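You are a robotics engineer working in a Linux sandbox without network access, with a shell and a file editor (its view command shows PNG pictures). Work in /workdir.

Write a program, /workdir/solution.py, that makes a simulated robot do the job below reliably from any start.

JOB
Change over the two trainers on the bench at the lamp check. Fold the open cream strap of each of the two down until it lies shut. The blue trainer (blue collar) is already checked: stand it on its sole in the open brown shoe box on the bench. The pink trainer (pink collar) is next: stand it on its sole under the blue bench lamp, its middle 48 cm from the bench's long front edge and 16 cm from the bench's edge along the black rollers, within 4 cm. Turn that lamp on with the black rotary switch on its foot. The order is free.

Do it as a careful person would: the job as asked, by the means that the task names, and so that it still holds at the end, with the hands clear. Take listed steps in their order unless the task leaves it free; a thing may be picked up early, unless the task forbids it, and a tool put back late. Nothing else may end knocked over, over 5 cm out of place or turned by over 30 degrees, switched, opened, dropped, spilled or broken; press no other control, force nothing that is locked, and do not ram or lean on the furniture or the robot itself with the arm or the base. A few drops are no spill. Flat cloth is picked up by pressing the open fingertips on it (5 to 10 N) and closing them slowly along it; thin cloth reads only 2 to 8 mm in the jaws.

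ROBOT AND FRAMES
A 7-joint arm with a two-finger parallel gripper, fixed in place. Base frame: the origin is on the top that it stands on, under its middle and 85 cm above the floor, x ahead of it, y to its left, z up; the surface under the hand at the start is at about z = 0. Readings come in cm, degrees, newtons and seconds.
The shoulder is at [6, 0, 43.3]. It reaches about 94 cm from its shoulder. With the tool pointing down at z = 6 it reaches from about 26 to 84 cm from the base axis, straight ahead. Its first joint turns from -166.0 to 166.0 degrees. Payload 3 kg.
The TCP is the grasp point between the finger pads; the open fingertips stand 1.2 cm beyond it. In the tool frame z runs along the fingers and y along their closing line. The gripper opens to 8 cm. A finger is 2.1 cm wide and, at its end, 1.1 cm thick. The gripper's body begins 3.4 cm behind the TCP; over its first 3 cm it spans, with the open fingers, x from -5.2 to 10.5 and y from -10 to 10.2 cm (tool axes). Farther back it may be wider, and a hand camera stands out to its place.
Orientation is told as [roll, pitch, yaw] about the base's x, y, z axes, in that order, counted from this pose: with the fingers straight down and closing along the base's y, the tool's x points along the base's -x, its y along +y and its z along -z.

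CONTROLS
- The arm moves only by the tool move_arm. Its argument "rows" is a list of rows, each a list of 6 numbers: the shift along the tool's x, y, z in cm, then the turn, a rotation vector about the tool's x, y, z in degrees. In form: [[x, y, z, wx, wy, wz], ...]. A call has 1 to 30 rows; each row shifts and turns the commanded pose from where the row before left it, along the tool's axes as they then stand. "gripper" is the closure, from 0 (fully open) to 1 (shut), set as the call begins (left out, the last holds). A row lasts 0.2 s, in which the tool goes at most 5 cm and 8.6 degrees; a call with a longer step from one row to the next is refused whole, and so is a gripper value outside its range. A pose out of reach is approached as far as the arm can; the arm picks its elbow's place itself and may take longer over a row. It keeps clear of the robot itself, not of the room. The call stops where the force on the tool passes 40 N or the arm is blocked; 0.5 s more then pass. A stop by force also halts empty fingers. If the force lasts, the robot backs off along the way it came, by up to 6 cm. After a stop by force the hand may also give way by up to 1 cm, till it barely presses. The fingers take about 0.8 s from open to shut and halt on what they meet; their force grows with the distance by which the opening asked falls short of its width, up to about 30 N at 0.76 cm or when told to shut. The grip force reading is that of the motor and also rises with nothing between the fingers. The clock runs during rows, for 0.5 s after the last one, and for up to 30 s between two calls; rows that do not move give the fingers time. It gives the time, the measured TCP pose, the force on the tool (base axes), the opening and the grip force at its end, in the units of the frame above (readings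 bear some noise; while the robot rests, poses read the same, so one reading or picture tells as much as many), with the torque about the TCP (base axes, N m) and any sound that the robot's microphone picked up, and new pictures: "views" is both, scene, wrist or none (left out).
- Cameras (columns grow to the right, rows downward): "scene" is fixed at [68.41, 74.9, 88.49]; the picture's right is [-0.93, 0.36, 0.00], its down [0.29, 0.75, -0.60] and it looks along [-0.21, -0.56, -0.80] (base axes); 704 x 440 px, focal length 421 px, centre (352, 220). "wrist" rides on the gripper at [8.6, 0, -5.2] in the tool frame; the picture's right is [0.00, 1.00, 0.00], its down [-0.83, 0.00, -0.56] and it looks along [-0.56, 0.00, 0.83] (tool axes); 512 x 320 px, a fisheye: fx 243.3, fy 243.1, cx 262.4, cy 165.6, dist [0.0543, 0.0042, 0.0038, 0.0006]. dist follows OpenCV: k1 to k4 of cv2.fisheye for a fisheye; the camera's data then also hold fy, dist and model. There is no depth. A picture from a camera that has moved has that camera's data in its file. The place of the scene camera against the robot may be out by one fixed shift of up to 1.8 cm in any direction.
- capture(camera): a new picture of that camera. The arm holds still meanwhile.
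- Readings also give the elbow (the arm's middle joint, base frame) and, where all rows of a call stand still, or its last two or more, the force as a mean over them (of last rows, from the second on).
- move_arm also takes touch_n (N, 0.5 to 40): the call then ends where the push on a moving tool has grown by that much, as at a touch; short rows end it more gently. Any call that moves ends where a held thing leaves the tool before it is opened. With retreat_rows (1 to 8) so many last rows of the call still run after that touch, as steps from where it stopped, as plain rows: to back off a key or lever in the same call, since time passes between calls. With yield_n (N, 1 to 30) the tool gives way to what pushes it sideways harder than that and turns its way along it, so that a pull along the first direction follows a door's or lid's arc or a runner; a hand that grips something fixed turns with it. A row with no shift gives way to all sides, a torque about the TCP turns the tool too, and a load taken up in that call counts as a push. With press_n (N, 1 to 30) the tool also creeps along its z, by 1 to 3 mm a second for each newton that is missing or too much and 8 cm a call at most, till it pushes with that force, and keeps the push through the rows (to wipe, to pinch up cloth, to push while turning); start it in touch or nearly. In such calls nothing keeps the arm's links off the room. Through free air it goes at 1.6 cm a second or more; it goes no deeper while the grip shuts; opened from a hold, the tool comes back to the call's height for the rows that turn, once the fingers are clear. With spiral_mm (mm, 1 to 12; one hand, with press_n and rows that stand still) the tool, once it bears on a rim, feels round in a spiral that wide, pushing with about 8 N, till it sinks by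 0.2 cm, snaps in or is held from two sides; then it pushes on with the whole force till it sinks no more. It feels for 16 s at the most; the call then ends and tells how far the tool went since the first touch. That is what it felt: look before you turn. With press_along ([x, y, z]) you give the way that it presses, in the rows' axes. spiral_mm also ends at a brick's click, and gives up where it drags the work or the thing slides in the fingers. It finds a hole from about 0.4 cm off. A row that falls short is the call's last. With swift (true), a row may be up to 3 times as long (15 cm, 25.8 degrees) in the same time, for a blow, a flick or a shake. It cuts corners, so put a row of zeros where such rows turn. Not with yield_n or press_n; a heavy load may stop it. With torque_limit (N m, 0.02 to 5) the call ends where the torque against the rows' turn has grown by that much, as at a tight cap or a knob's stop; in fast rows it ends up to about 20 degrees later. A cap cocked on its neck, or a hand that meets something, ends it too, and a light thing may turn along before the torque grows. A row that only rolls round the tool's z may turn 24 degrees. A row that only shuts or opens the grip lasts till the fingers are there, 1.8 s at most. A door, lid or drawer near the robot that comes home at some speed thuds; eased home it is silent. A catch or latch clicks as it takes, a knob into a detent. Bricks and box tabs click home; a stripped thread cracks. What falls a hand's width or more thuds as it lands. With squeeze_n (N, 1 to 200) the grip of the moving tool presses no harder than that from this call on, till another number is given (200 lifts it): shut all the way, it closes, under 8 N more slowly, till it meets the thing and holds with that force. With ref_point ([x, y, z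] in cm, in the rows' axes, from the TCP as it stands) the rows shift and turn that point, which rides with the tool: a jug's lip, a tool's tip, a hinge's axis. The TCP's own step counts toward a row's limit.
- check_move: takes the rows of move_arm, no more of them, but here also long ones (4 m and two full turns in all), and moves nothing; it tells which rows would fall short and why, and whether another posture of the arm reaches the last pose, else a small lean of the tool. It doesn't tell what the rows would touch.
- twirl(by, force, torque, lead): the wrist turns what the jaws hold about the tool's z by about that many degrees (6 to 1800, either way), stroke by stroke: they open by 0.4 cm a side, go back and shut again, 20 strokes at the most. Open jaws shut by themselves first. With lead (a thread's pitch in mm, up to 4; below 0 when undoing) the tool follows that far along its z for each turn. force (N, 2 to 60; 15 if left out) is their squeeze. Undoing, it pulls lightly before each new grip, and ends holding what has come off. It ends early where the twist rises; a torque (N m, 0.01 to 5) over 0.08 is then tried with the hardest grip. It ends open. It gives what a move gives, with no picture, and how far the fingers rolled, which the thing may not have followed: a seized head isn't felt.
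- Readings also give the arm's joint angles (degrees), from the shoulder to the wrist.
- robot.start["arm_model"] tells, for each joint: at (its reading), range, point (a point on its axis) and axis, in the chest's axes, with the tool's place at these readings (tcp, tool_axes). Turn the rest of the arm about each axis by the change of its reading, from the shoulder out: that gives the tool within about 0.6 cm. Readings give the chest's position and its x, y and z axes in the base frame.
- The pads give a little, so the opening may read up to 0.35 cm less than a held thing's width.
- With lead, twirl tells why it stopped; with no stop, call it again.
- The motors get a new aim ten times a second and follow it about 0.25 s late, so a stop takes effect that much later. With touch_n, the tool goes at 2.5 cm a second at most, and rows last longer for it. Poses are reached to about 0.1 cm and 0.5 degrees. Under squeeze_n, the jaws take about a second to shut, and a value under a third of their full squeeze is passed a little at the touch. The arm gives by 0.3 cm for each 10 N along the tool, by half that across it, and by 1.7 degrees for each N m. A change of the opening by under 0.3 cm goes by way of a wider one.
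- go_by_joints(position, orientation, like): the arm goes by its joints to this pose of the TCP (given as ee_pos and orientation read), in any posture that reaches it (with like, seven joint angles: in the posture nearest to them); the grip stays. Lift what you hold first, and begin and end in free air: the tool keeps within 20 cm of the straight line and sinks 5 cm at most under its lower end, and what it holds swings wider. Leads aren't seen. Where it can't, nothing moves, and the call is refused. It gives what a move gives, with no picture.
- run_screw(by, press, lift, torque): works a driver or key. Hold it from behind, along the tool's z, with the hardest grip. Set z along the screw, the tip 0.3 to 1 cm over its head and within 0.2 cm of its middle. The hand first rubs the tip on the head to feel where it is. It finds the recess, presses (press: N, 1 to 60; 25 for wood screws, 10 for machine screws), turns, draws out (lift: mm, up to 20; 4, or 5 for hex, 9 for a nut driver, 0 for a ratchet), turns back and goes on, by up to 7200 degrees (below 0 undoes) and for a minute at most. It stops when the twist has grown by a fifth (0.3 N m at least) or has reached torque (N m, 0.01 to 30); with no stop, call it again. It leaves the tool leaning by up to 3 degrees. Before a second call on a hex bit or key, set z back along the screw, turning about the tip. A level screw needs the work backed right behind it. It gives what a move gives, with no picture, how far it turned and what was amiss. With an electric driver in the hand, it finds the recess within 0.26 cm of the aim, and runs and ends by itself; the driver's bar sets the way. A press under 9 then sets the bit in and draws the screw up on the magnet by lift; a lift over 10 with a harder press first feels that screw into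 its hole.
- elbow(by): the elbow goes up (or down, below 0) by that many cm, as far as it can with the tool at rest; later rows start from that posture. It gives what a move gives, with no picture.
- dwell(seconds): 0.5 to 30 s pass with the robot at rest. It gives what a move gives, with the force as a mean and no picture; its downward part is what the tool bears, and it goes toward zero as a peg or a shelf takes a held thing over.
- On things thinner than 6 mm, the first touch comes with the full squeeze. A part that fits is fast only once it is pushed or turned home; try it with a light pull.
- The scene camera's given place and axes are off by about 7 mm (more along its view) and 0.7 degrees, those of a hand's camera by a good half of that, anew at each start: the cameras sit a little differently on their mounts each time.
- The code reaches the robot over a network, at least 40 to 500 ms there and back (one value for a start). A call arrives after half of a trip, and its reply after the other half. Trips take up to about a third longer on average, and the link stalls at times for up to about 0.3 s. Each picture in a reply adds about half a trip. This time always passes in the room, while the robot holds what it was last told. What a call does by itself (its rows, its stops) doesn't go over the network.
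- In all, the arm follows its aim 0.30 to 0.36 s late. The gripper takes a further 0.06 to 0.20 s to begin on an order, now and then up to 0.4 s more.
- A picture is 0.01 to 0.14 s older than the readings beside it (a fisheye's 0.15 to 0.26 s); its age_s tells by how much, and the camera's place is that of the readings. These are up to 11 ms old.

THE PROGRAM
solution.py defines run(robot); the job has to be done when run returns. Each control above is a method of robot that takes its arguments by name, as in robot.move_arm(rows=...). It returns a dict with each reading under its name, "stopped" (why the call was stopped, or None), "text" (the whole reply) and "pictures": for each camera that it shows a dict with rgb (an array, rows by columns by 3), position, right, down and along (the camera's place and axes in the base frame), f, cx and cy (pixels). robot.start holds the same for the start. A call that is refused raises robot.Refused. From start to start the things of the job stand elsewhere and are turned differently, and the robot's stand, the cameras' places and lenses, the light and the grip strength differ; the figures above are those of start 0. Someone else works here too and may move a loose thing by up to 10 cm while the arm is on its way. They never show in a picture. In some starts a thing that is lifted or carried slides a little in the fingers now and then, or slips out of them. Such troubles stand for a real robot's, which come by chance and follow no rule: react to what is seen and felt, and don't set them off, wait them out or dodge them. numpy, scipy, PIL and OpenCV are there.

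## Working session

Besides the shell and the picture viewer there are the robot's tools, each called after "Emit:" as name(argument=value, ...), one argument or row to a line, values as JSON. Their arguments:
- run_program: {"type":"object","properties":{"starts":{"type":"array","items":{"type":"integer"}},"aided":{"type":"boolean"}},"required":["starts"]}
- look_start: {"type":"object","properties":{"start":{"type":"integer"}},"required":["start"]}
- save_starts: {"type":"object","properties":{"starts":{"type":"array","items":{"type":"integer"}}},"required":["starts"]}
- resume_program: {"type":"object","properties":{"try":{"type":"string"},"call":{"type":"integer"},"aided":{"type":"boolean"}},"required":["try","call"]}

Start 0 reads:
t: 0.0
ee_pos: [53.47, -16.56, 33.26]
orientation: [0.0, 0.0, 0.0]
ft_force: [-1.3, -0.3, 0.2]
wrist_torque: [0.01, -0.02, -0.03]
grip_width: 7.99
grasp_force: 0.0
joint angles: [-18.7, 0.0, -0.6, 134.4, 0.0, 45.7, -19.2]
elbow: [13.84, -2.71, 74.93]
chest position: [0.0, 0.02, 43.31]
chest axes: [[1.0, -0.0004, 0.0], [0.0004, 1.0, 0.0], [0.0, 0.0, 1.0]]
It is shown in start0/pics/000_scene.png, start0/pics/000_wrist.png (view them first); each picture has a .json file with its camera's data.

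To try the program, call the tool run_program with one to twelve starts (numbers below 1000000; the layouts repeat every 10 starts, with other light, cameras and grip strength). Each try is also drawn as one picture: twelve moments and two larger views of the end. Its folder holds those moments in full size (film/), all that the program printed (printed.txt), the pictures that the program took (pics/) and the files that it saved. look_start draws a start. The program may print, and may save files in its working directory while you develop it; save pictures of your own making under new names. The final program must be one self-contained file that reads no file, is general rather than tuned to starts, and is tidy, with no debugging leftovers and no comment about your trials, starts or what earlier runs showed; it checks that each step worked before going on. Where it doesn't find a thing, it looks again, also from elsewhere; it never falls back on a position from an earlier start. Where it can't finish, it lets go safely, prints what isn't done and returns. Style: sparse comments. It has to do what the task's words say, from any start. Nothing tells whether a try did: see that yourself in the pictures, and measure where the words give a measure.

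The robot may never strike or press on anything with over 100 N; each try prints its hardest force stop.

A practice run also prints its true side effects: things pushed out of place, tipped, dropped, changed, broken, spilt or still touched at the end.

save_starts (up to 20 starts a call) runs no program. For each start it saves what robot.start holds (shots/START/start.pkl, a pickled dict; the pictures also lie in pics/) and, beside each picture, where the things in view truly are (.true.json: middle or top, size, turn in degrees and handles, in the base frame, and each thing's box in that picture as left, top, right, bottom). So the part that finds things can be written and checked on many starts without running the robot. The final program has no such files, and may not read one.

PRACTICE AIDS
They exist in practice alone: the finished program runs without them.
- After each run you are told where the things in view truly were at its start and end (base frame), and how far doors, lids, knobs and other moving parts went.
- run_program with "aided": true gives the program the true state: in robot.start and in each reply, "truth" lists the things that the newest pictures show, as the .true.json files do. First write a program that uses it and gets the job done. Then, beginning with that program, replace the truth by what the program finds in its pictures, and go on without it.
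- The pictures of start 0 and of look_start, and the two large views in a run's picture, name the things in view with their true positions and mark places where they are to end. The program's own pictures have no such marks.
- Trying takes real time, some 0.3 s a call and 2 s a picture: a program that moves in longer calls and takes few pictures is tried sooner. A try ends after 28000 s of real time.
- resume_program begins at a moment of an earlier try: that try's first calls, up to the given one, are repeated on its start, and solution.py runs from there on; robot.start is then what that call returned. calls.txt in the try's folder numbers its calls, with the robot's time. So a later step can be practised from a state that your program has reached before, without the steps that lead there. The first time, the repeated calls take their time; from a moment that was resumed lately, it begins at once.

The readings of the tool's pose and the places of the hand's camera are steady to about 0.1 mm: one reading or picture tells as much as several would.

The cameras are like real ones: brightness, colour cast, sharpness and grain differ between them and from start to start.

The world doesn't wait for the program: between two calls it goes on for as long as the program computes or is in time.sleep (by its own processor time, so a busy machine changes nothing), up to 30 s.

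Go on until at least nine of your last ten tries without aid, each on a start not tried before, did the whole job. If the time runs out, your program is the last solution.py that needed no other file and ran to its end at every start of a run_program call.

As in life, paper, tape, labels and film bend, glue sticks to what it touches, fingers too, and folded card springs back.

```bash
cd /workdir; ls -laR . | head -50; cat start0/pics/*.json; python3 -c "import cv2, numpy, scipy; print(cv2.__version__, numpy.__version__, scipy.__version__)"; nproc; free -g; pip list 2>/dev/null
```

```text
.:
total 16
drwxr-xr-x  4 agent agent 4096 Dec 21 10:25 .
drwxr-xr-x 22 root  root  4096 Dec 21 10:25 ..
drwxr-xr-x  2 agent agent 4096 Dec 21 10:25 pics
drwxr-xr-x  3 agent agent 4096 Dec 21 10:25 start0

./pics:
total 8
drwxr-xr-x 2 agent agent 4096 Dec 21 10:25 .
drwxr-xr-x 4 agent agent 4096 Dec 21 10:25 ..

./start0:
total 12
drwxr-xr-x 3 agent agent 4096 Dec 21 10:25 .
drwxr-xr-x 4 agent agent 4096 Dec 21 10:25 ..
drwxr-xr-x 2 agent agent 4096 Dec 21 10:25 pics

./start0/pics:
total 692
drwxr-xr-x 2 agent agent   4096 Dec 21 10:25 .
drwxr-xr-x 3 agent agent   4096 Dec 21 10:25 ..
-rw-r--r-- 1 agent agent    191 Jan  1  1970 000_scene.json
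-rw-r--r-- 1 agent agent 475369 Jan  1  1970 000_scene.png
-rw-r--r-- 1 agent agent    268 Jan  1  1970 000_wrist.json
-rw-r--r-- 1 agent agent 210493 Jan  1  1970 000_wrist.png
{"position": [68.41, 74.9, 88.49], "right": [-0.9326, 0.361, 0.0], "down": [0.2901, 0.7495, -0.5951], "along": [-0.2148, -0.555, -0.8037], "f": 421.3, "cx": 352.0, "cy": 220.0, "age_s": 0.03}{"position": [44.87, -16.47, 38.39], "right": [0.0007, 1.0, 0.0014], "down": [0.8281, -0.0014, 0.5606], "along": [0.5606, 0.0009, -0.8281], "f": 243.3, "cx": 262.4, "cy": 165.6, "fy": 243.1, "dist": [0.0543, 0.0042, 0.0038, 0.0006], "model": "fisheye", "age_s": 0.167}4.12.0 2.3.5 1.16.1
2
               total        used        free      shared  buff/cache   available
Mem:               3           0           3           0           0           3
Swap:              0           0           0
```

View /workdir/start0/pics/000_scene.png

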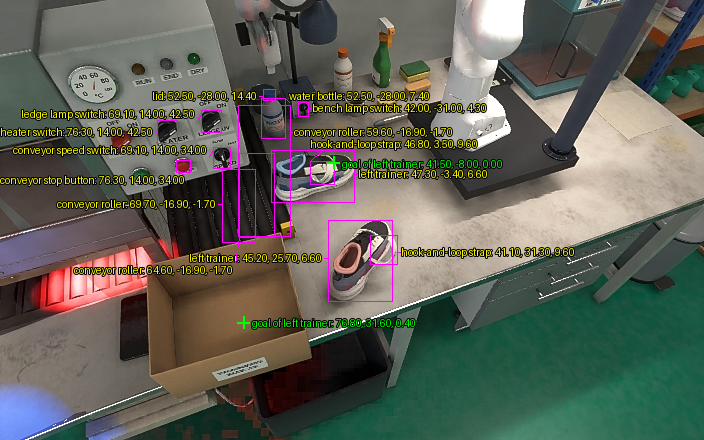

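View /workdir/start0/pics/000_wrist.png

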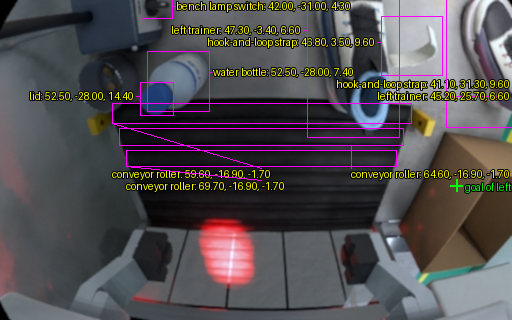

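Emit:
save_starts(
  starts=[0,1,2,3,4,5,6,7,8,9,10,11,12,13,14,15,16,17,18,19],
)

```text
shots/0: start.pkl, pics/000_scene.true.json, pics/000_wrist.true.json
shots/1: start.pkl, pics/000_scene.true.json, pics/000_wrist.true.json
shots/2: start.pkl, pics/000_scene.true.json, pics/000_wrist.true.json
shots/3: start.pkl, pics/000_scene.true.json, pics/000_wrist.true.json
shots/4: start.pkl, pics/000_scene.true.json, pics/000_wrist.true.json
shots/5: start.pkl, pics/000_scene.true.json, pics/000_wrist.true.json
shots/6: start.pkl, pics/000_scene.true.json, pics/000_wrist.true.json
shots/7: start.pkl, pics/000_scene.true.json, pics/000_wrist.true.json
shots/8: start.pkl, pics/000_scene.true.json, pics/000_wrist.true.json
shots/9: start.pkl, pics/000_scene.true.json, pics/000_wrist.true.json
shots/10: start.pkl, pics/000_scene.true.json, pics/000_wrist.true.json
shots/11: start.pkl, pics/000_scene.true.json, pics/000_wrist.true.json
shots/12: start.pkl, pics/000_scene.true.json, pics/000_wrist.true.json
shots/13: start.pkl, pics/000_scene.true.json, pics/000_wrist.true.json
shots/14: start.pkl, pics/000_scene.true.json, pics/000_wrist.true.json
shots/15: start.pkl, pics/000_scene.true.json, pics/000_wrist.true.json
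shots/16: start.pkl, pics/000_scene.true.json, pics/000_wrist.true.json
shots/17: start.pkl, pics/000_scene.true.json, pics/000_wrist.true.json
shots/18: start.pkl, pics/000_scene.true.json, pics/000_wrist.true.json
shots/19: start.pkl, pics/000_scene.true.json, pics/000_wrist.true.json
```

Emit:
look_start(
  start=1,
)

```text
t: 0.0
ee_pos: [25.0, 22.45, 31.5]
orientation: [0.0, 0.0, -0.1]
ft_force: [0.4, 0.0, -0.4]
wrist_torque: [0.0, -0.01, 0.01]
grip_width: 7.99
grasp_force: 0.0
joint angles: [7.4, -50.9, 50.4, 168.9, 44.6, 58.4, 17.4]
elbow: [-15.74, 3.46, 67.07]
chest position: [-0.0, 0.02, 43.3]
chest axes: [[1.0, 0.0, 0.0], [0.0, 1.0, 0.0], [0.0, 0.0, 1.0]]
pictures: runs/002_start1/pics/000_scene.png, runs/002_start1/pics/000_wrist.png
```

```bash
cd /workdir; ls -R shots/0 runs; cat shots/0/pics/000_scene.true.json; echo; cat shots/0/pics/000_wrist.true.json; python3 -c "
import pickle
d=pickle.load(open('shots/0/start.pkl','rb'))
for k,v in d.items():
    if k=='pictures':
        for c,p in v.items():
            print(c,{a:(b if a!='rgb' else b.shape) for a,b in p.items()})
    else: print(k,v)
"; python3 -m pip list 2>/dev/null; python3 --version; which gcc g++ cc clang
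```

```text
runs:
002_start1

runs/002_start1:
pics

runs/002_start1/pics:
000_scene.json
000_scene.png
000_wrist.json
000_wrist.png

shots/0:
pics
start.pkl

shots/0/pics:
000_scene.json
000_scene.png
000_scene.true.json
000_wrist.json
000_wrist.png
000_wrist.true.json
{"time_s": 0.0, "things": [{"name": "hook-and-loop strap", "centre": [46.8, 3.5, 9.6], "handles": [[44.6, 3.1, 12.4]], "moves": "turns", "axis": [-0.77, -0.11, -0.63], "pivot": [48.9, 0.3, 7.6], "now": 110.1, "shut_open": [0.0, 120.0], "box": [310, 161, 334, 184]}, {"name": "left trainer", "centre": [47.3, -3.4, 6.6], "size": [23.6, 9.8, 13.3], "yaw": -172.0, "tilt": 0, "foot_top_z": [0.0, 13.3], "box": [271, 150, 354, 202]}, {"name": "box", "top": [76.8, 31.6, 0.4], "size": [27.4, 22.9], "yaw": 177.0}, {"name": "hook-and-loop strap", "centre": [41.1, 31.3, 9.6], "handles": [[39.5, 29.8, 12.4]], "moves": "turns", "axis": [-0.59, -0.51, -0.63], "pivot": [44.6, 29.8, 7.6], "now": 110.1, "shut_open": [0.0, 120.0], "box": [370, 235, 397, 264]}, {"name": "left trainer", "centre": [45.2, 25.7, 6.6], "size": [23.6, 9.8, 13.3], "yaw": -139.0, "tilt": 0, "foot_top_z": [0.0, 13.3], "box": [328, 220, 392, 301]}, {"name": "bench UV spot", "top": [42.0, -10.0, 0.0], "size": [26.0, 20.0], "yaw": 180.0}, {"name": "bench lamp switch", "centre": [42.0, -31.0, 4.3], "handles": [[42.0, -30.2, 4.3]], "moves": "turns", "axis": [0.0, -1.0, 0.0], "pivot": [42.0, -32.0, 4.3], "now": 0.0, "shut_open": [0.0, 60.0], "box": [298, 102, 308, 116]}, {"name": "lid", "centre": [52.5, -28.0, 14.4], "size": [3.2, 3.2, 1.6], "yaw": 180.0, "tilt": 0, "foot_top_z": [13.6, 15.2], "box": [263, 89, 275, 100]}, {"name": "water bottle", "centre": [52.5, -28.0, 7.4], "size": [6.0, 6.0, 14.8], "yaw": 180.0, "tilt": 0, "foot_top_z": [0.0, 14.8], "box":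 [261, 98, 285, 138]}, {"name": "conveyor speed switch", "centre": [69.1, 14.0, 34.0], "handles": [[69.1, 14.8, 34.0]], "moves": "turns", "axis": [0.0, -1.0, 0.0], "pivot": [69.1, 13.0, 34.0], "now": 0.0, "shut_open": [0.0, 60.0], "box": [213, 147, 230, 168]}, {"name": "conveyor roller", "centre": [59.6, -16.9, -1.7], "moves": "turns", "axis": [0.0, -1.0, 0.0], "pivot": [59.6, -10.0, -1.7], "now": 0.0, "shut_open": [0.0, 360.0], "box": [238, 105, 290, 236]}, {"name": "ledge lamp switch", "centre": [69.1, 14.0, 42.5], "handles": [[69.1, 14.8, 42.5]], "moves": "turns", "axis": [0.0, -1.0, 0.0], "pivot": [69.1, 13.0, 42.5], "now": 60.0, "shut_open": [0.0, 60.0], "box": [201, 110, 221, 132]}, {"name": "conveyor roller", "centre": [64.6, -16.9, -1.7], "moves": "turns", "axis": [0.0, -1.0, 0.0], "pivot": [64.6, -10.0, -1.7], "now": 0.0, "shut_open": [0.0, 360.0], "box": [239, 153, 274, 237]}, {"name": "conveyor stop button", "centre": [76.3, 14.0, 34.0], "handles": [[76.3, 14.6, 34.0]], "moves": "slides", "axis": [0.0, -1.0, 0.0], "now": -0.0, "shut_open": [0.0, 0.4], "box": [176, 160, 190, 172]}, {"name": "conveyor roller", "centre": [69.7, -16.9, -1.7], "moves": "turns", "axis": [0.0, -1.0, 0.0], "pivot": [69.7, -10.0, -1.7], "now": 0.0, "shut_open": [0.0, 360.0], "box": [222, 169, 255, 242]}, {"name": "heater switch", "centre": [76.3, 14.0, 42.5], "handles": [[76.3, 14.8, 42.5]], "moves": "turns", "axis": [0.0, -1.0, 0.0], "pivot": [76.3, 13.0, 42.5], "now": 60.0, "shut_open": [0.0, 60.0], "box": [157, 120, 177, 143]}]}
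{"time_s": 0.0, "things": [{"name": "hook-and-loop strap", "centre": [46.8, 3.5, 9.6], "handles": [[44.6, 3.1, 12.4]], "moves": "turns", "axis": [-0.77, -0.11, -0.63], "pivot": [48.9, 0.3, 7.6], "now": 110.1, "shut_open": [0.0, 120.0], "box": [381, 16, 442, 75]}, {"name": "left trainer", "centre": [47.3, -3.4, 6.6], "size": [23.6, 9.8, 13.3], "yaw": -172.0, "tilt": 0, "foot_top_z": [0.0, 13.3], "box": [307, -46, 399, 137]}, {"name": "box", "top": [76.8, 31.6, 0.4], "size": [27.4, 22.9], "yaw": 177.0}, {"name": "hook-and-loop strap", "centre": [41.1, 31.3, 9.6], "handles": [[39.5, 29.8, 12.4]], "moves": "turns", "axis": [-0.59, -0.51, -0.63], "pivot": [44.6, 29.8, 7.6], "now": 110.1, "shut_open": [0.0, 120.0], "box": [525, 35, 554, 76]}, {"name": "left trainer", "centre": [45.2, 25.7, 6.6], "size": [23.6, 9.8, 13.3], "yaw": -139.0, "tilt": 0, "foot_top_z": [0.0, 13.3], "box": [446, -23, 552, 127]}, {"name": "bench UV spot", "top": [42.0, -10.0, 0.0], "size": [26.0, 20.0], "yaw": 180.0}, {"name": "bench lamp switch", "centre": [42.0, -31.0, 4.3], "handles": [[42.0, -30.2, 4.3]], "moves": "turns", "axis": [0.0, -1.0, 0.0], "pivot": [42.0, -32.0, 4.3], "now": 0.0, "shut_open": [0.0, 60.0], "box": [141, -8, 172, 18]}, {"name": "lid", "centre": [52.5, -28.0, 14.4], "size": [3.2, 3.2, 1.6], "yaw": 180.0, "tilt": 0, "foot_top_z": [13.6, 15.2], "box": [140, 82, 173, 115]}, {"name": "water bottle", "centre": [52.5, -28.0, 7.4], "size": [6.0, 6.0, 14.8], "yaw": 180.0, "tilt": 0, "foot_top_z": [0.0, 14.8], "box": [147, 51, 209, 111]}, {"name": "conveyor speed switch", "centre": [69.1, 14.0, 34.0], "handles": [[69.1, 14.8, 34.0]], "moves": "turns", "axis": [0.0, -1.0, 0.0], "pivot": [69.1, 13.0, 34.0], "now": 0.0, "shut_open": [0.0, 60.0]}, {"name": "conveyor roller", "centre": [59.6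, -16.9, -1.7], "moves": "turns", "axis": [0.0, -1.0, 0.0], "pivot": [59.6, -10.0, -1.7], "now": 0.0, "shut_open": [0.0, 360.0], "box": [112, 103, 411, 123]}, {"name": "ledge lamp switch", "centre": [69.1, 14.0, 42.5], "handles": [[69.1, 14.8, 42.5]], "moves": "turns", "axis": [0.0, -1.0, 0.0], "pivot": [69.1, 13.0, 42.5], "now": 60.0, "shut_open": [0.0, 60.0]}, {"name": "conveyor roller", "centre": [64.6, -16.9, -1.7], "moves": "turns", "axis": [0.0, -1.0, 0.0], "pivot": [64.6, -10.0, -1.7], "now": 0.0, "shut_open": [0.0, 360.0], "box": [119, 128, 403, 145]}, {"name": "conveyor stop button", "centre": [76.3, 14.0, 34.0], "handles": [[76.3, 14.6, 34.0]], "moves": "slides", "axis": [0.0, -1.0, 0.0], "now": -0.0, "shut_open": [0.0, 0.4]}, {"name": "conveyor roller", "centre": [69.7, -16.9, -1.7], "moves": "turns", "axis": [0.0, -1.0, 0.0], "pivot": [69.7, -10.0, -1.7], "now": 0.0, "shut_open": [0.0, 360.0], "box": [126, 150, 396, 166]}, {"name": "heater switch", "centre": [76.3, 14.0, 42.5], "handles": [[76.3, 14.8, 42.5]], "moves": "turns", "axis": [0.0, -1.0, 0.0], "pivot": [76.3, 13.0, 42.5], "now": 60.0, "shut_open": [0.0, 60.0]}]}stopped None
text t: 0.0
ee_pos: [53.47, -16.56, 33.26]
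orientation: [0.0, 0.0, 0.0]
ft_force: [-1.3, -0.3, 0.2]
wrist_torque: [0.01, -0.02, -0.03]
grip_width: 7.99
grasp_force: 0.0
joint angles: [-18.7, 0.0, -0.6, 134.4, 0.0, 45.7, -19.2]
elbow: [13.84, -2.71, 74.93]
chest position: [0.0, 0.02, 43.31]
chest axes: [[1.0, -0.0004, 0.0], [0.0004, 1.0, 0.0], [0.0, 0.0, 1.0]]
t 0.0
ee_pos [53.47, -16.56, 33.26]
orientation [0.0, 0.0, 0.0]
ft_force [-1.3, -0.3, 0.2]
wrist_torque [0.01, -0.02, -0.03]
grip_width 7.99
grasp_force 0.0
joint angles [-18.7, 0.0, -0.6, 134.4, 0.0, 45.7, -19.2]
elbow [13.84, -2.71, 74.93]
chest position [0.0, 0.02, 43.31]
chest axes [[1.0, -0.0004, 0.0], [0.0004, 1.0, 0.0], [0.0, 0.0, 1.0]]
scene {'position': array([68.41, 74.9 , 88.49]), 'right': array([-0.9326,  0.361 ,  0.    ]), 'down': array([ 0.2901,  0.7495, -0.5951]), 'along': array([-0.2148, -0.555 , -0.8037]), 'f': 421.3, 'cx': 352.0, 'cy': 220.0, 'age_s': 0.03, 'rgb': (440, 704, 3)}
wrist {'position': array([ 44.87, -16.47,  38.39]), 'right': array([7.0e-04, 1.0e+00, 1.4e-03]), 'down': array([ 0.8281, -0.0014,  0.5606]), 'along': array([ 0.5606,  0.0009, -0.8281]), 'f': 243.3, 'cx': 262.4, 'cy': 165.6, 'fy': 243.1, 'dist': array([0.0543, 0.0042, 0.0038, 0.0006]), 'model': 'fisheye', 'age_s': 0.167, 'rgb': (320, 512, 3)}
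arm_model {'at': [-18.67, 0.0, -0.56, 134.35, 0.02, 45.65, -19.21], 'range': [[-164.0, 164.0], [-99.0, 99.0], [-164.0, 164.0], [6.0, 174.0], [-164.0, 164.0], [-33.0, 179.0], [-209.0, 119.0]], 'point': [[6.0, 0.0, 0.0], [6.0, 0.0, 0.0], [6.0, 0.0, 31.6], [13.79, -2.72, 31.6], [45.16, -13.65, 10.66], [45.16, -13.65, 10.66], [53.47, -16.55, -0.04]], 'axis': [[0.0, 0.0, 1.0], [0.3201, 0.9474, 0.0], [0.0, 0.0, 1.0], [0.3292, 0.9443, 0.0], [0.6752, -0.2354, -0.6991], [0.3294, 0.9442, 0.0002], [0.0, 0.0002, -1.0]], 'slides': [False, False, False, False, False, False, False], 'tcp': [53.47, -16.55, -10.04], 'tool_axes': [[-1.0, 0.0004, 0.0], [0.0004, 1.0, 0.0002], [0.0, 0.0002, -1.0]]}
Python 3.13.15which: no gcc in (/usr/local/sbin:/usr/local/bin:/usr/sbin:/usr/bin:/sbin:/bin)
which: no g++ in (/usr/local/sbin:/usr/local/bin:/usr/sbin:/usr/bin:/sbin:/bin)
which: no cc in (/usr/local/sbin:/usr/local/bin:/usr/sbin:/usr/bin:/sbin:/bin)
which: no clang in (/usr/local/sbin:/usr/local/bin:/usr/sbin:/usr/bin:/sbin:/bin)
```

View /workdir/runs/002_start1/pics/000_scene.png

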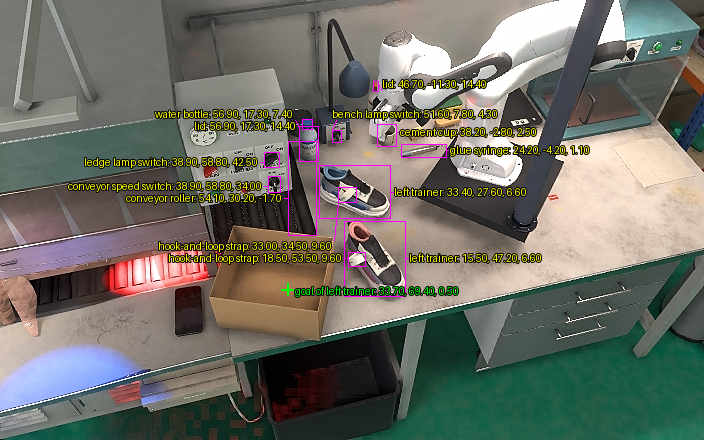

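```bash
cd /workdir; mkdir -p dev viz; cat > dev/common.py <<'E'
import pickle, json, numpy as np, cv2
from PIL import Image
def load(s):
    d=pickle.load(open(f'/workdir/shots/{s}/start.pkl','rb'))
    t=json.load(open(f'/workdir/shots/{s}/pics/000_scene.true.json'))['things']
    tw=json.load(open(f'/workdir/shots/{s}/pics/000_wrist.true.json'))['things']
    return d,t,tw
def sheet(ims,cols,fn):
    h=max(i.shape[0] for i in ims); w=max(i.shape[1] for i in ims)
    rows=(len(ims)+cols-1)//cols
    S=np.zeros((rows*h,cols*w,3),np.uint8)
    for k,i in enumerate(ims):
        if i.ndim==2: i=np.dstack([i]*3)
        S[k//cols*h:k//cols*h+i.shape[0],k%cols*w:k%cols*w+i.shape[1]]=i
    Image.fromarray(S).save(fn)
E
cd dev; python3 -c "
from common import *
for g in range(5):
    sheet([load(s)[0]['pictures']['scene']['rgb'] for s in range(g*4,g*4+4)],2,f'../viz/scene{g}.png')
sheet([load(s)[0]['pictures']['wrist']['rgb'] for s in range(12)],3,f'../viz/wrist.png')
for s in range(20):
    d,t,tw=load(s)
    p=d['pictures']['scene']
    print(s,d['ee_pos'],d['orientation'],p['position'],p['along'],p['f'])
    for x in t:
        if x['name'] in ('left trainer','box','bench UV spot','right trainer'): print('    ',x['name'],x.get('centre',x.get('top')),x['size'],x['yaw'])
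        elif x['name'] in ('hook-and-loop strap','bench lamp switch'): print('    ',x['name'],x['centre'],x['axis'],x['now'])
"
```

```text
0 [53.47, -16.56, 33.26] [0.0, 0.0, 0.0] [68.41 74.9  88.49] [-0.2148 -0.555  -0.8037] 421.3
     hook-and-loop strap [46.8, 3.5, 9.6] [-0.77, -0.11, -0.63] 110.1
     left trainer [47.3, -3.4, 6.6] [23.6, 9.8, 13.3] -172.0
     box [76.8, 31.6, 0.4] [27.4, 22.9] 177.0
     hook-and-loop strap [41.1, 31.3, 9.6] [-0.59, -0.51, -0.63] 110.1
     left trainer [45.2, 25.7, 6.6] [23.6, 9.8, 13.3] -139.0
     bench UV spot [42.0, -10.0, 0.0] [26.0, 20.0] 180.0
     bench lamp switch [42.0, -31.0, 4.3] [0.0, -1.0, 0.0] 0.0
1 [25.0, 22.45, 31.5] [0.0, 0.0, -0.1] [-29.32 140.39 143.95] [ 0.3194 -0.5468 -0.7739] 604.4
     hook-and-loop strap [33.0, 34.5, 9.6] [-0.77, -0.1, -0.63] 110.1
     left trainer [33.4, 27.6, 6.6] [23.6, 9.8, 13.3] -172.0
     box [33.7, 69.4, 0.5] [27.4, 22.9] 22.0
     hook-and-loop strap [18.5, 53.5, 9.6] [-0.73, 0.28, -0.63] 110.1
     left trainer [15.5, 47.2, 6.6] [23.6, 9.8, 13.3] 159.0
     bench UV spot [36.8, 22.6, 0.0] [26.0, 20.0] -135.0
     bench lamp switch [51.6, 7.8, 4.3] [0.71, -0.71, 0.0] 0.0
2 [57.96, 33.98, 30.73] [0.0, 0.0, 0.0] [-33.54  49.94  87.55] [ 0.6808 -0.0942 -0.7264] 604.4
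     hook-and-loop strap [36.3, 16.4, 9.6] [0.71, 0.31, -0.63] 110.1
     left trainer [34.0, 22.9, 6.6] [23.6, 9.8, 13.3] 24.0
     box [35.1, 72.4, 0.4] [27.4, 22.9] 41.0
     hook-and-loop strap [19.0, 54.4, 9.6] [-0.71, 0.33, -0.63] 110.1
     left trainer [15.6, 48.4, 6.6] [23.6, 9.8, 13.3] 155.0
     bench UV spot [36.8, 22.6, 0.0] [26.0, 20.0] -135.0
     bench lamp switch [51.6, 7.8, 4.3] [0.71, -0.71, 0.0] 0.0
3 [41.78, 15.25, 36.12] [0.0, 0.0, 0.0] [69.27 80.91 83.48] [-0.2356 -0.6153 -0.7523] 409.6
     hook-and-loop strap [40.8, -13.1, 9.6] [0.75, -0.22, -0.63] 110.1
     left trainer [43.2, -6.6, 6.6] [23.6, 9.8, 13.3] -16.0
     box [74.5, 26.9, 0.5] [27.4, 22.9] -56.0
     hook-and-loop strap [40.5, 35.0, 9.6] [-0.78, 0.0, -0.63] 110.1
     left trainer [39.9, 28.1, 6.6] [23.6, 9.8, 13.3] 180.0
     bench lamp switch [42.0, -31.0, 4.3] [0.0, -1.0, 0.0] 0.0
4 [51.27, -17.15, 25.88] [0.0, 0.0, 0.0] [72.11 38.15 75.35] [-0.3159 -0.689  -0.6523] 604.4
     hook-and-loop strap [24.9, -31.8, 9.6] [-0.55, 0.55, -0.63] 110.1
     left trainer [19.6, -36.3, 6.6] [23.6, 9.8, 13.3] 135.0
     box [67.8, -30.2, 0.4] [27.4, 22.9] 129.0
     hook-and-loop strap [45.3, -17.7, 9.6] [0.75, 0.22, -0.63] 110.1
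     left trainer [43.9, -10.9, 6.6] [23.6, 9.8, 13.3] 17.0
     bench UV spot [19.1, -33.2, 0.0] [26.0, 20.0] 135.0
     bench lamp switch [4.3, -48.1, 4.3] [-0.71, -0.71, 0.0] 0.0
5 [20.02, 35.58, 29.46] [0.0, 0.0, 0.0] [-21.14 111.01  67.56] [ 0.4589 -0.6476 -0.6083] 517.5
     hook-and-loop strap [21.1, 30.6, 9.6] [-0.02, -0.78, -0.63] 110.1
     left trainer [28.0, 29.9, 6.6] [23.6, 9.8, 13.3] -91.0
     hook-and-loop strap [5.1, 45.9, 9.6] [0.42, -0.66, -0.63] 110.1
     left trainer [11.2, 49.2, 6.6] [23.6, 9.8, 13.3] -58.0
     bench UV spot [36.8, 22.6, 0.0] [26.0, 20.0] -135.0
     bench lamp switch [51.6, 7.8, 4.3] [0.71, -0.71, 0.0] 0.0
6 [21.03, 36.32, 27.98] [0.0, 0.0, 0.0] [-70.38  44.06 106.75] [ 0.6809  0.0124 -0.7322] 604.4
     hook-and-loop strap [23.2, 27.2, 9.6] [0.04, -0.78, -0.63] 110.1
     left trainer [30.1, 27.0, 6.6] [23.6, 9.8, 13.3] -87.0
     hook-and-loop strap [10.4, 40.2, 9.6] [0.78, 0.06, -0.63] 110.1
     left trainer [10.4, 47.1, 6.6] [23.6, 9.8, 13.3] 4.0
     bench lamp switch [51.6, 7.8, 4.3] [0.71, -0.71, 0.0] 0.0
7 [31.88, 36.51, 30.09] [0.0, 0.0, 0.0] [-29.18  94.41  75.72] [ 0.5711 -0.4768 -0.6682] 604.4
     hook-and-loop strap [34.1, 35.8, 9.6] [-0.76, -0.16, -0.63] 110.1
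     left trainer [35.0, 28.9, 6.6] [23.6, 9.8, 13.3] -168.0
     hook-and-loop strap [14.5, 38.1, 9.6] [0.69, 0.37, -0.63] 110.1
     left trainer [11.8, 44.4, 6.6] [23.6, 9.8, 13.3] 28.0
     bench UV spot [36.8, 22.6, 0.0] [26.0, 20.0] -135.0
     bench lamp switch [51.6, 7.8, 4.3] [0.71, -0.71, 0.0] 0.0
8 [-0.76, 39.35, 29.42] [0.0, 0.0, 0.0] [-3.44 90.52 88.34] [ 0.351  -0.4647 -0.8129] 486.7
     hook-and-loop strap [26.9, 43.6, 9.6] [-0.43, -0.65, -0.63] 110.1
     left trainer [32.3, 39.4, 6.6] [23.6, 9.8, 13.3] -123.0
     box [33.9, 72.1, 0.4] [27.4, 22.9] -135.0
     hook-and-loop strap [11.3, 54.3, 9.6] [0.62, -0.47, -0.63] 110.1
     left trainer [16.0, 59.4, 6.6] [23.6, 9.8, 13.3] -37.0
     bench UV spot [40.3, 26.2, 0.0] [26.0, 20.0] -135.0
     bench lamp switch [55.1, 11.3, 4.3] [0.71, -0.71, 0.0] 0.0
9 [61.13, 27.9, 34.61] [0.0, 0.0, 0.0] [-49.01 103.51 102.93] [ 0.6169 -0.4384 -0.6537] 604.4
     hook-and-loop strap [38.6, 33.8, 9.6] [-0.41, 0.66, -0.63] 110.1
     left trainer [32.5, 30.6, 6.6] [23.6, 9.8, 13.3] 122.0
     hook-and-loop strap [6.5, 58.2, 9.6] [-0.78, -0.02, -0.63] 110.1
     left trainer [6.1, 51.3, 6.6] [23.6, 9.8, 13.3] -178.0
     bench UV spot [36.8, 22.6, 0.0] [26.0, 20.0] -135.0
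     bench lamp switch [51.6, 7.8, 4.3] [0.71, -0.71, 0.0] 0.0
10 [39.01, 27.22, 27.71] [0.0, 0.0, 0.0] [88.01 76.25 79.5 ] [-0.4057 -0.5197 -0.7519] 395.6
     hook-and-loop strap [46.8, 3.5, 9.6] [-0.77, -0.11, -0.63] 110.1
     left trainer [47.3, -3.4, 6.6] [23.6, 9.8, 13.3] -172.0
     box [76.8, 31.6, 0.4] [27.4, 22.9] 177.0
     hook-and-loop strap [41.1, 31.3, 9.6] [-0.59, -0.51, -0.63] 110.1
     left trainer [45.2, 25.7, 6.6] [23.6, 9.8, 13.3] -139.0
     bench lamp switch [42.0, -31.0, 4.3] [0.0, -1.0, 0.0] 0.0
11 [20.78, 34.85, 35.75] [0.0, 0.0, 0.0] [  3.66 105.9   84.2 ] [ 0.1924 -0.5845 -0.7883] 423.8
     hook-and-loop strap [33.0, 34.5, 9.6] [-0.77, -0.1, -0.63] 110.1
     left trainer [33.4, 27.6, 6.6] [23.6, 9.8, 13.3] -172.0
     box [33.7, 69.4, 0.5] [27.4, 22.9] 22.0
     hook-and-loop strap [18.5, 53.5, 9.6] [-0.73, 0.28, -0.63] 110.1
     left trainer [15.5, 47.2, 6.6] [23.6, 9.8, 13.3] 159.0
     bench lamp switch [51.6, 7.8, 4.3] [0.71, -0.71, 0.0] 0.0
12 [10.65, 54.75, 27.89] [0.0, 0.0, 0.0] [ 18.37 104.17  89.8 ] [ 0.022  -0.5734 -0.819 ] 362.0
     hook-and-loop strap [36.3, 16.4, 9.6] [0.71, 0.31, -0.63] 110.1
     left trainer [34.0, 22.9, 6.6] [23.6, 9.8, 13.3] 24.0
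     box [35.1, 72.4, 0.4] [27.4, 22.9] 41.0
     hook-and-loop strap [19.0, 54.4, 9.6] [-0.71, 0.33, -0.63] 110.1
     left trainer [15.6, 48.4, 6.6] [23.6, 9.8, 13.3] 155.0
     bench lamp switch [51.6, 7.8, 4.3] [0.71, -0.71, 0.0] 0.0
13 [55.94, 1.79, 30.09] [0.0, 0.0, -0.1] [ -8.8   69.33 121.21] [ 0.4459 -0.3718 -0.8142] 604.4
     hook-and-loop strap [40.8, -13.1, 9.6] [0.75, -0.22, -0.63] 110.1
     left trainer [43.2, -6.6, 6.6] [23.6, 9.8, 13.3] -16.0
     box [74.5, 26.9, 0.5] [27.4, 22.9] -56.0
     hook-and-loop strap [40.5, 35.0, 9.6] [-0.78, 0.0, -0.63] 110.1
     left trainer [39.9, 28.1, 6.6] [23.6, 9.8, 13.3] 180.0
     bench UV spot [42.0, -10.0, 0.0] [26.0, 20.0] 180.0
     bench lamp switch [42.0, -31.0, 4.3] [0.0, -1.0, 0.0] 0.0
14 [28.26, -48.33, 28.59] [0.0, 0.0, 0.0] [ 73.2   61.03 104.66] [-0.2388 -0.6952 -0.678 ] 604.4
     hook-and-loop strap [24.9, -31.8, 9.6] [-0.55, 0.55, -0.63] 110.1
     left trainer [19.6, -36.3, 6.6] [23.6, 9.8, 13.3] 135.0
     box [67.8, -30.2, 0.4] [27.4, 22.9] 129.0
     hook-and-loop strap [45.3, -17.7, 9.6] [0.75, 0.22, -0.63] 110.1
     left trainer [43.9, -10.9, 6.6] [23.6, 9.8, 13.3] 17.0
     bench UV spot [19.1, -33.2, 0.0] [26.0, 20.0] 135.0
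     bench lamp switch [4.3, -48.1, 4.3] [-0.71, -0.71, 0.0] 0.0
15 [24.21, 23.28, 34.36] [0.0, 0.0, -0.1] [-26.37 100.06  75.55] [ 0.5176 -0.5469 -0.658 ] 546.3
     hook-and-loop strap [21.1, 30.6, 9.6] [-0.02, -0.78, -0.63] 110.1
     left trainer [28.0, 29.9, 6.6] [23.6, 9.8, 13.3] -91.0
     hook-and-loop strap [5.1, 45.9, 9.6] [0.42, -0.66, -0.63] 110.1
     left trainer [11.2, 49.2, 6.6] [23.6, 9.8, 13.3] -58.0
     bench UV spot [36.8, 22.6, 0.0] [26.0, 20.0] -135.0
     bench lamp switch [51.6, 7.8, 4.3] [0.71, -0.71, 0.0] 0.0
16 [59.73, 30.75, 26.7] [0.0, 0.0, 0.0] [-49.96  95.17 109.64] [ 0.5865 -0.3925 -0.7085] 604.4
     hook-and-loop strap [23.2, 27.2, 9.6] [0.04, -0.78, -0.63] 110.1
     left trainer [30.1, 27.0, 6.6] [23.6, 9.8, 13.3] -87.0
     box [33.8, 69.0, 0.5] [27.4, 22.9] 113.0
     hook-and-loop strap [10.4, 40.2, 9.6] [0.78, 0.06, -0.63] 110.1
     left trainer [10.4, 47.1, 6.6] [23.6, 9.8, 13.3] 4.0
     bench UV spot [36.8, 22.6, 0.0] [26.0, 20.0] -135.0
     bench lamp switch [51.6, 7.8, 4.3] [0.71, -0.71, 0.0] 0.0
17 [17.0, 47.54, 28.45] [0.0, 0.0, 0.0] [-42.51  64.92  79.19] [ 0.7007 -0.1853 -0.6889] 599.0
     hook-and-loop strap [34.1, 35.8, 9.6] [-0.76, -0.16, -0.63] 110.1
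     left trainer [35.0, 29.0, 6.6] [23.6, 9.8, 13.3] -168.0
     box [31.7, 74.0, 0.4] [27.4, 22.9] -121.0
     hook-and-loop strap [14.5, 38.1, 9.6] [0.69, 0.37, -0.63] 110.1
     left trainer [11.8, 44.4, 6.6] [23.6, 9.8, 13.3] 28.0
     bench lamp switch [51.6, 7.8, 4.3] [0.71, -0.71, 0.0] 0.0
18 [8.34, 52.88, 31.32] [0.0, 0.0, 0.0] [  6.37 130.1  107.62] [ 0.1085 -0.6387 -0.7618] 560.1
     hook-and-loop strap [26.9, 43.6, 9.6] [-0.43, -0.65, -0.63] 110.1
     left trainer [32.3, 39.4, 6.6] [23.6, 9.8, 13.3] -123.0
     box [33.9, 72.1, 0.4] [27.4, 22.9] -135.0
     hook-and-loop strap [11.4, 54.3, 9.6] [0.62, -0.47, -0.63] 110.1
     left trainer [16.0, 59.4, 6.6] [23.6, 9.8, 13.3] -37.0
     bench UV spot [40.3, 26.2, 0.0] [26.0, 20.0] -135.0
     bench lamp switch [55.1, 11.3, 4.3] [0.71, -0.71, 0.0] 0.0
19 [16.29, 48.71, 27.77] [0.0, 0.0, 0.0] [-49.81  56.4   68.06] [ 0.7985 -0.1231 -0.5893] 580.1
     hook-and-loop strap [38.6, 33.8, 9.6] [-0.41, 0.66, -0.63] 110.1
     left trainer [32.5, 30.6, 6.6] [23.6, 9.8, 13.3] 122.0
     box [33.9, 69.5, 0.5] [27.4, 22.9] -92.0
     hook-and-loop strap [6.5, 58.2, 9.6] [-0.78, -0.02, -0.63] 110.1
     left trainer [6.1, 51.3, 6.6] [23.6, 9.8, 13.3] -178.0
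     bench lamp switch [51.6, 7.8, 4.3] [0.71, -0.71, 0.0] 0.0
```

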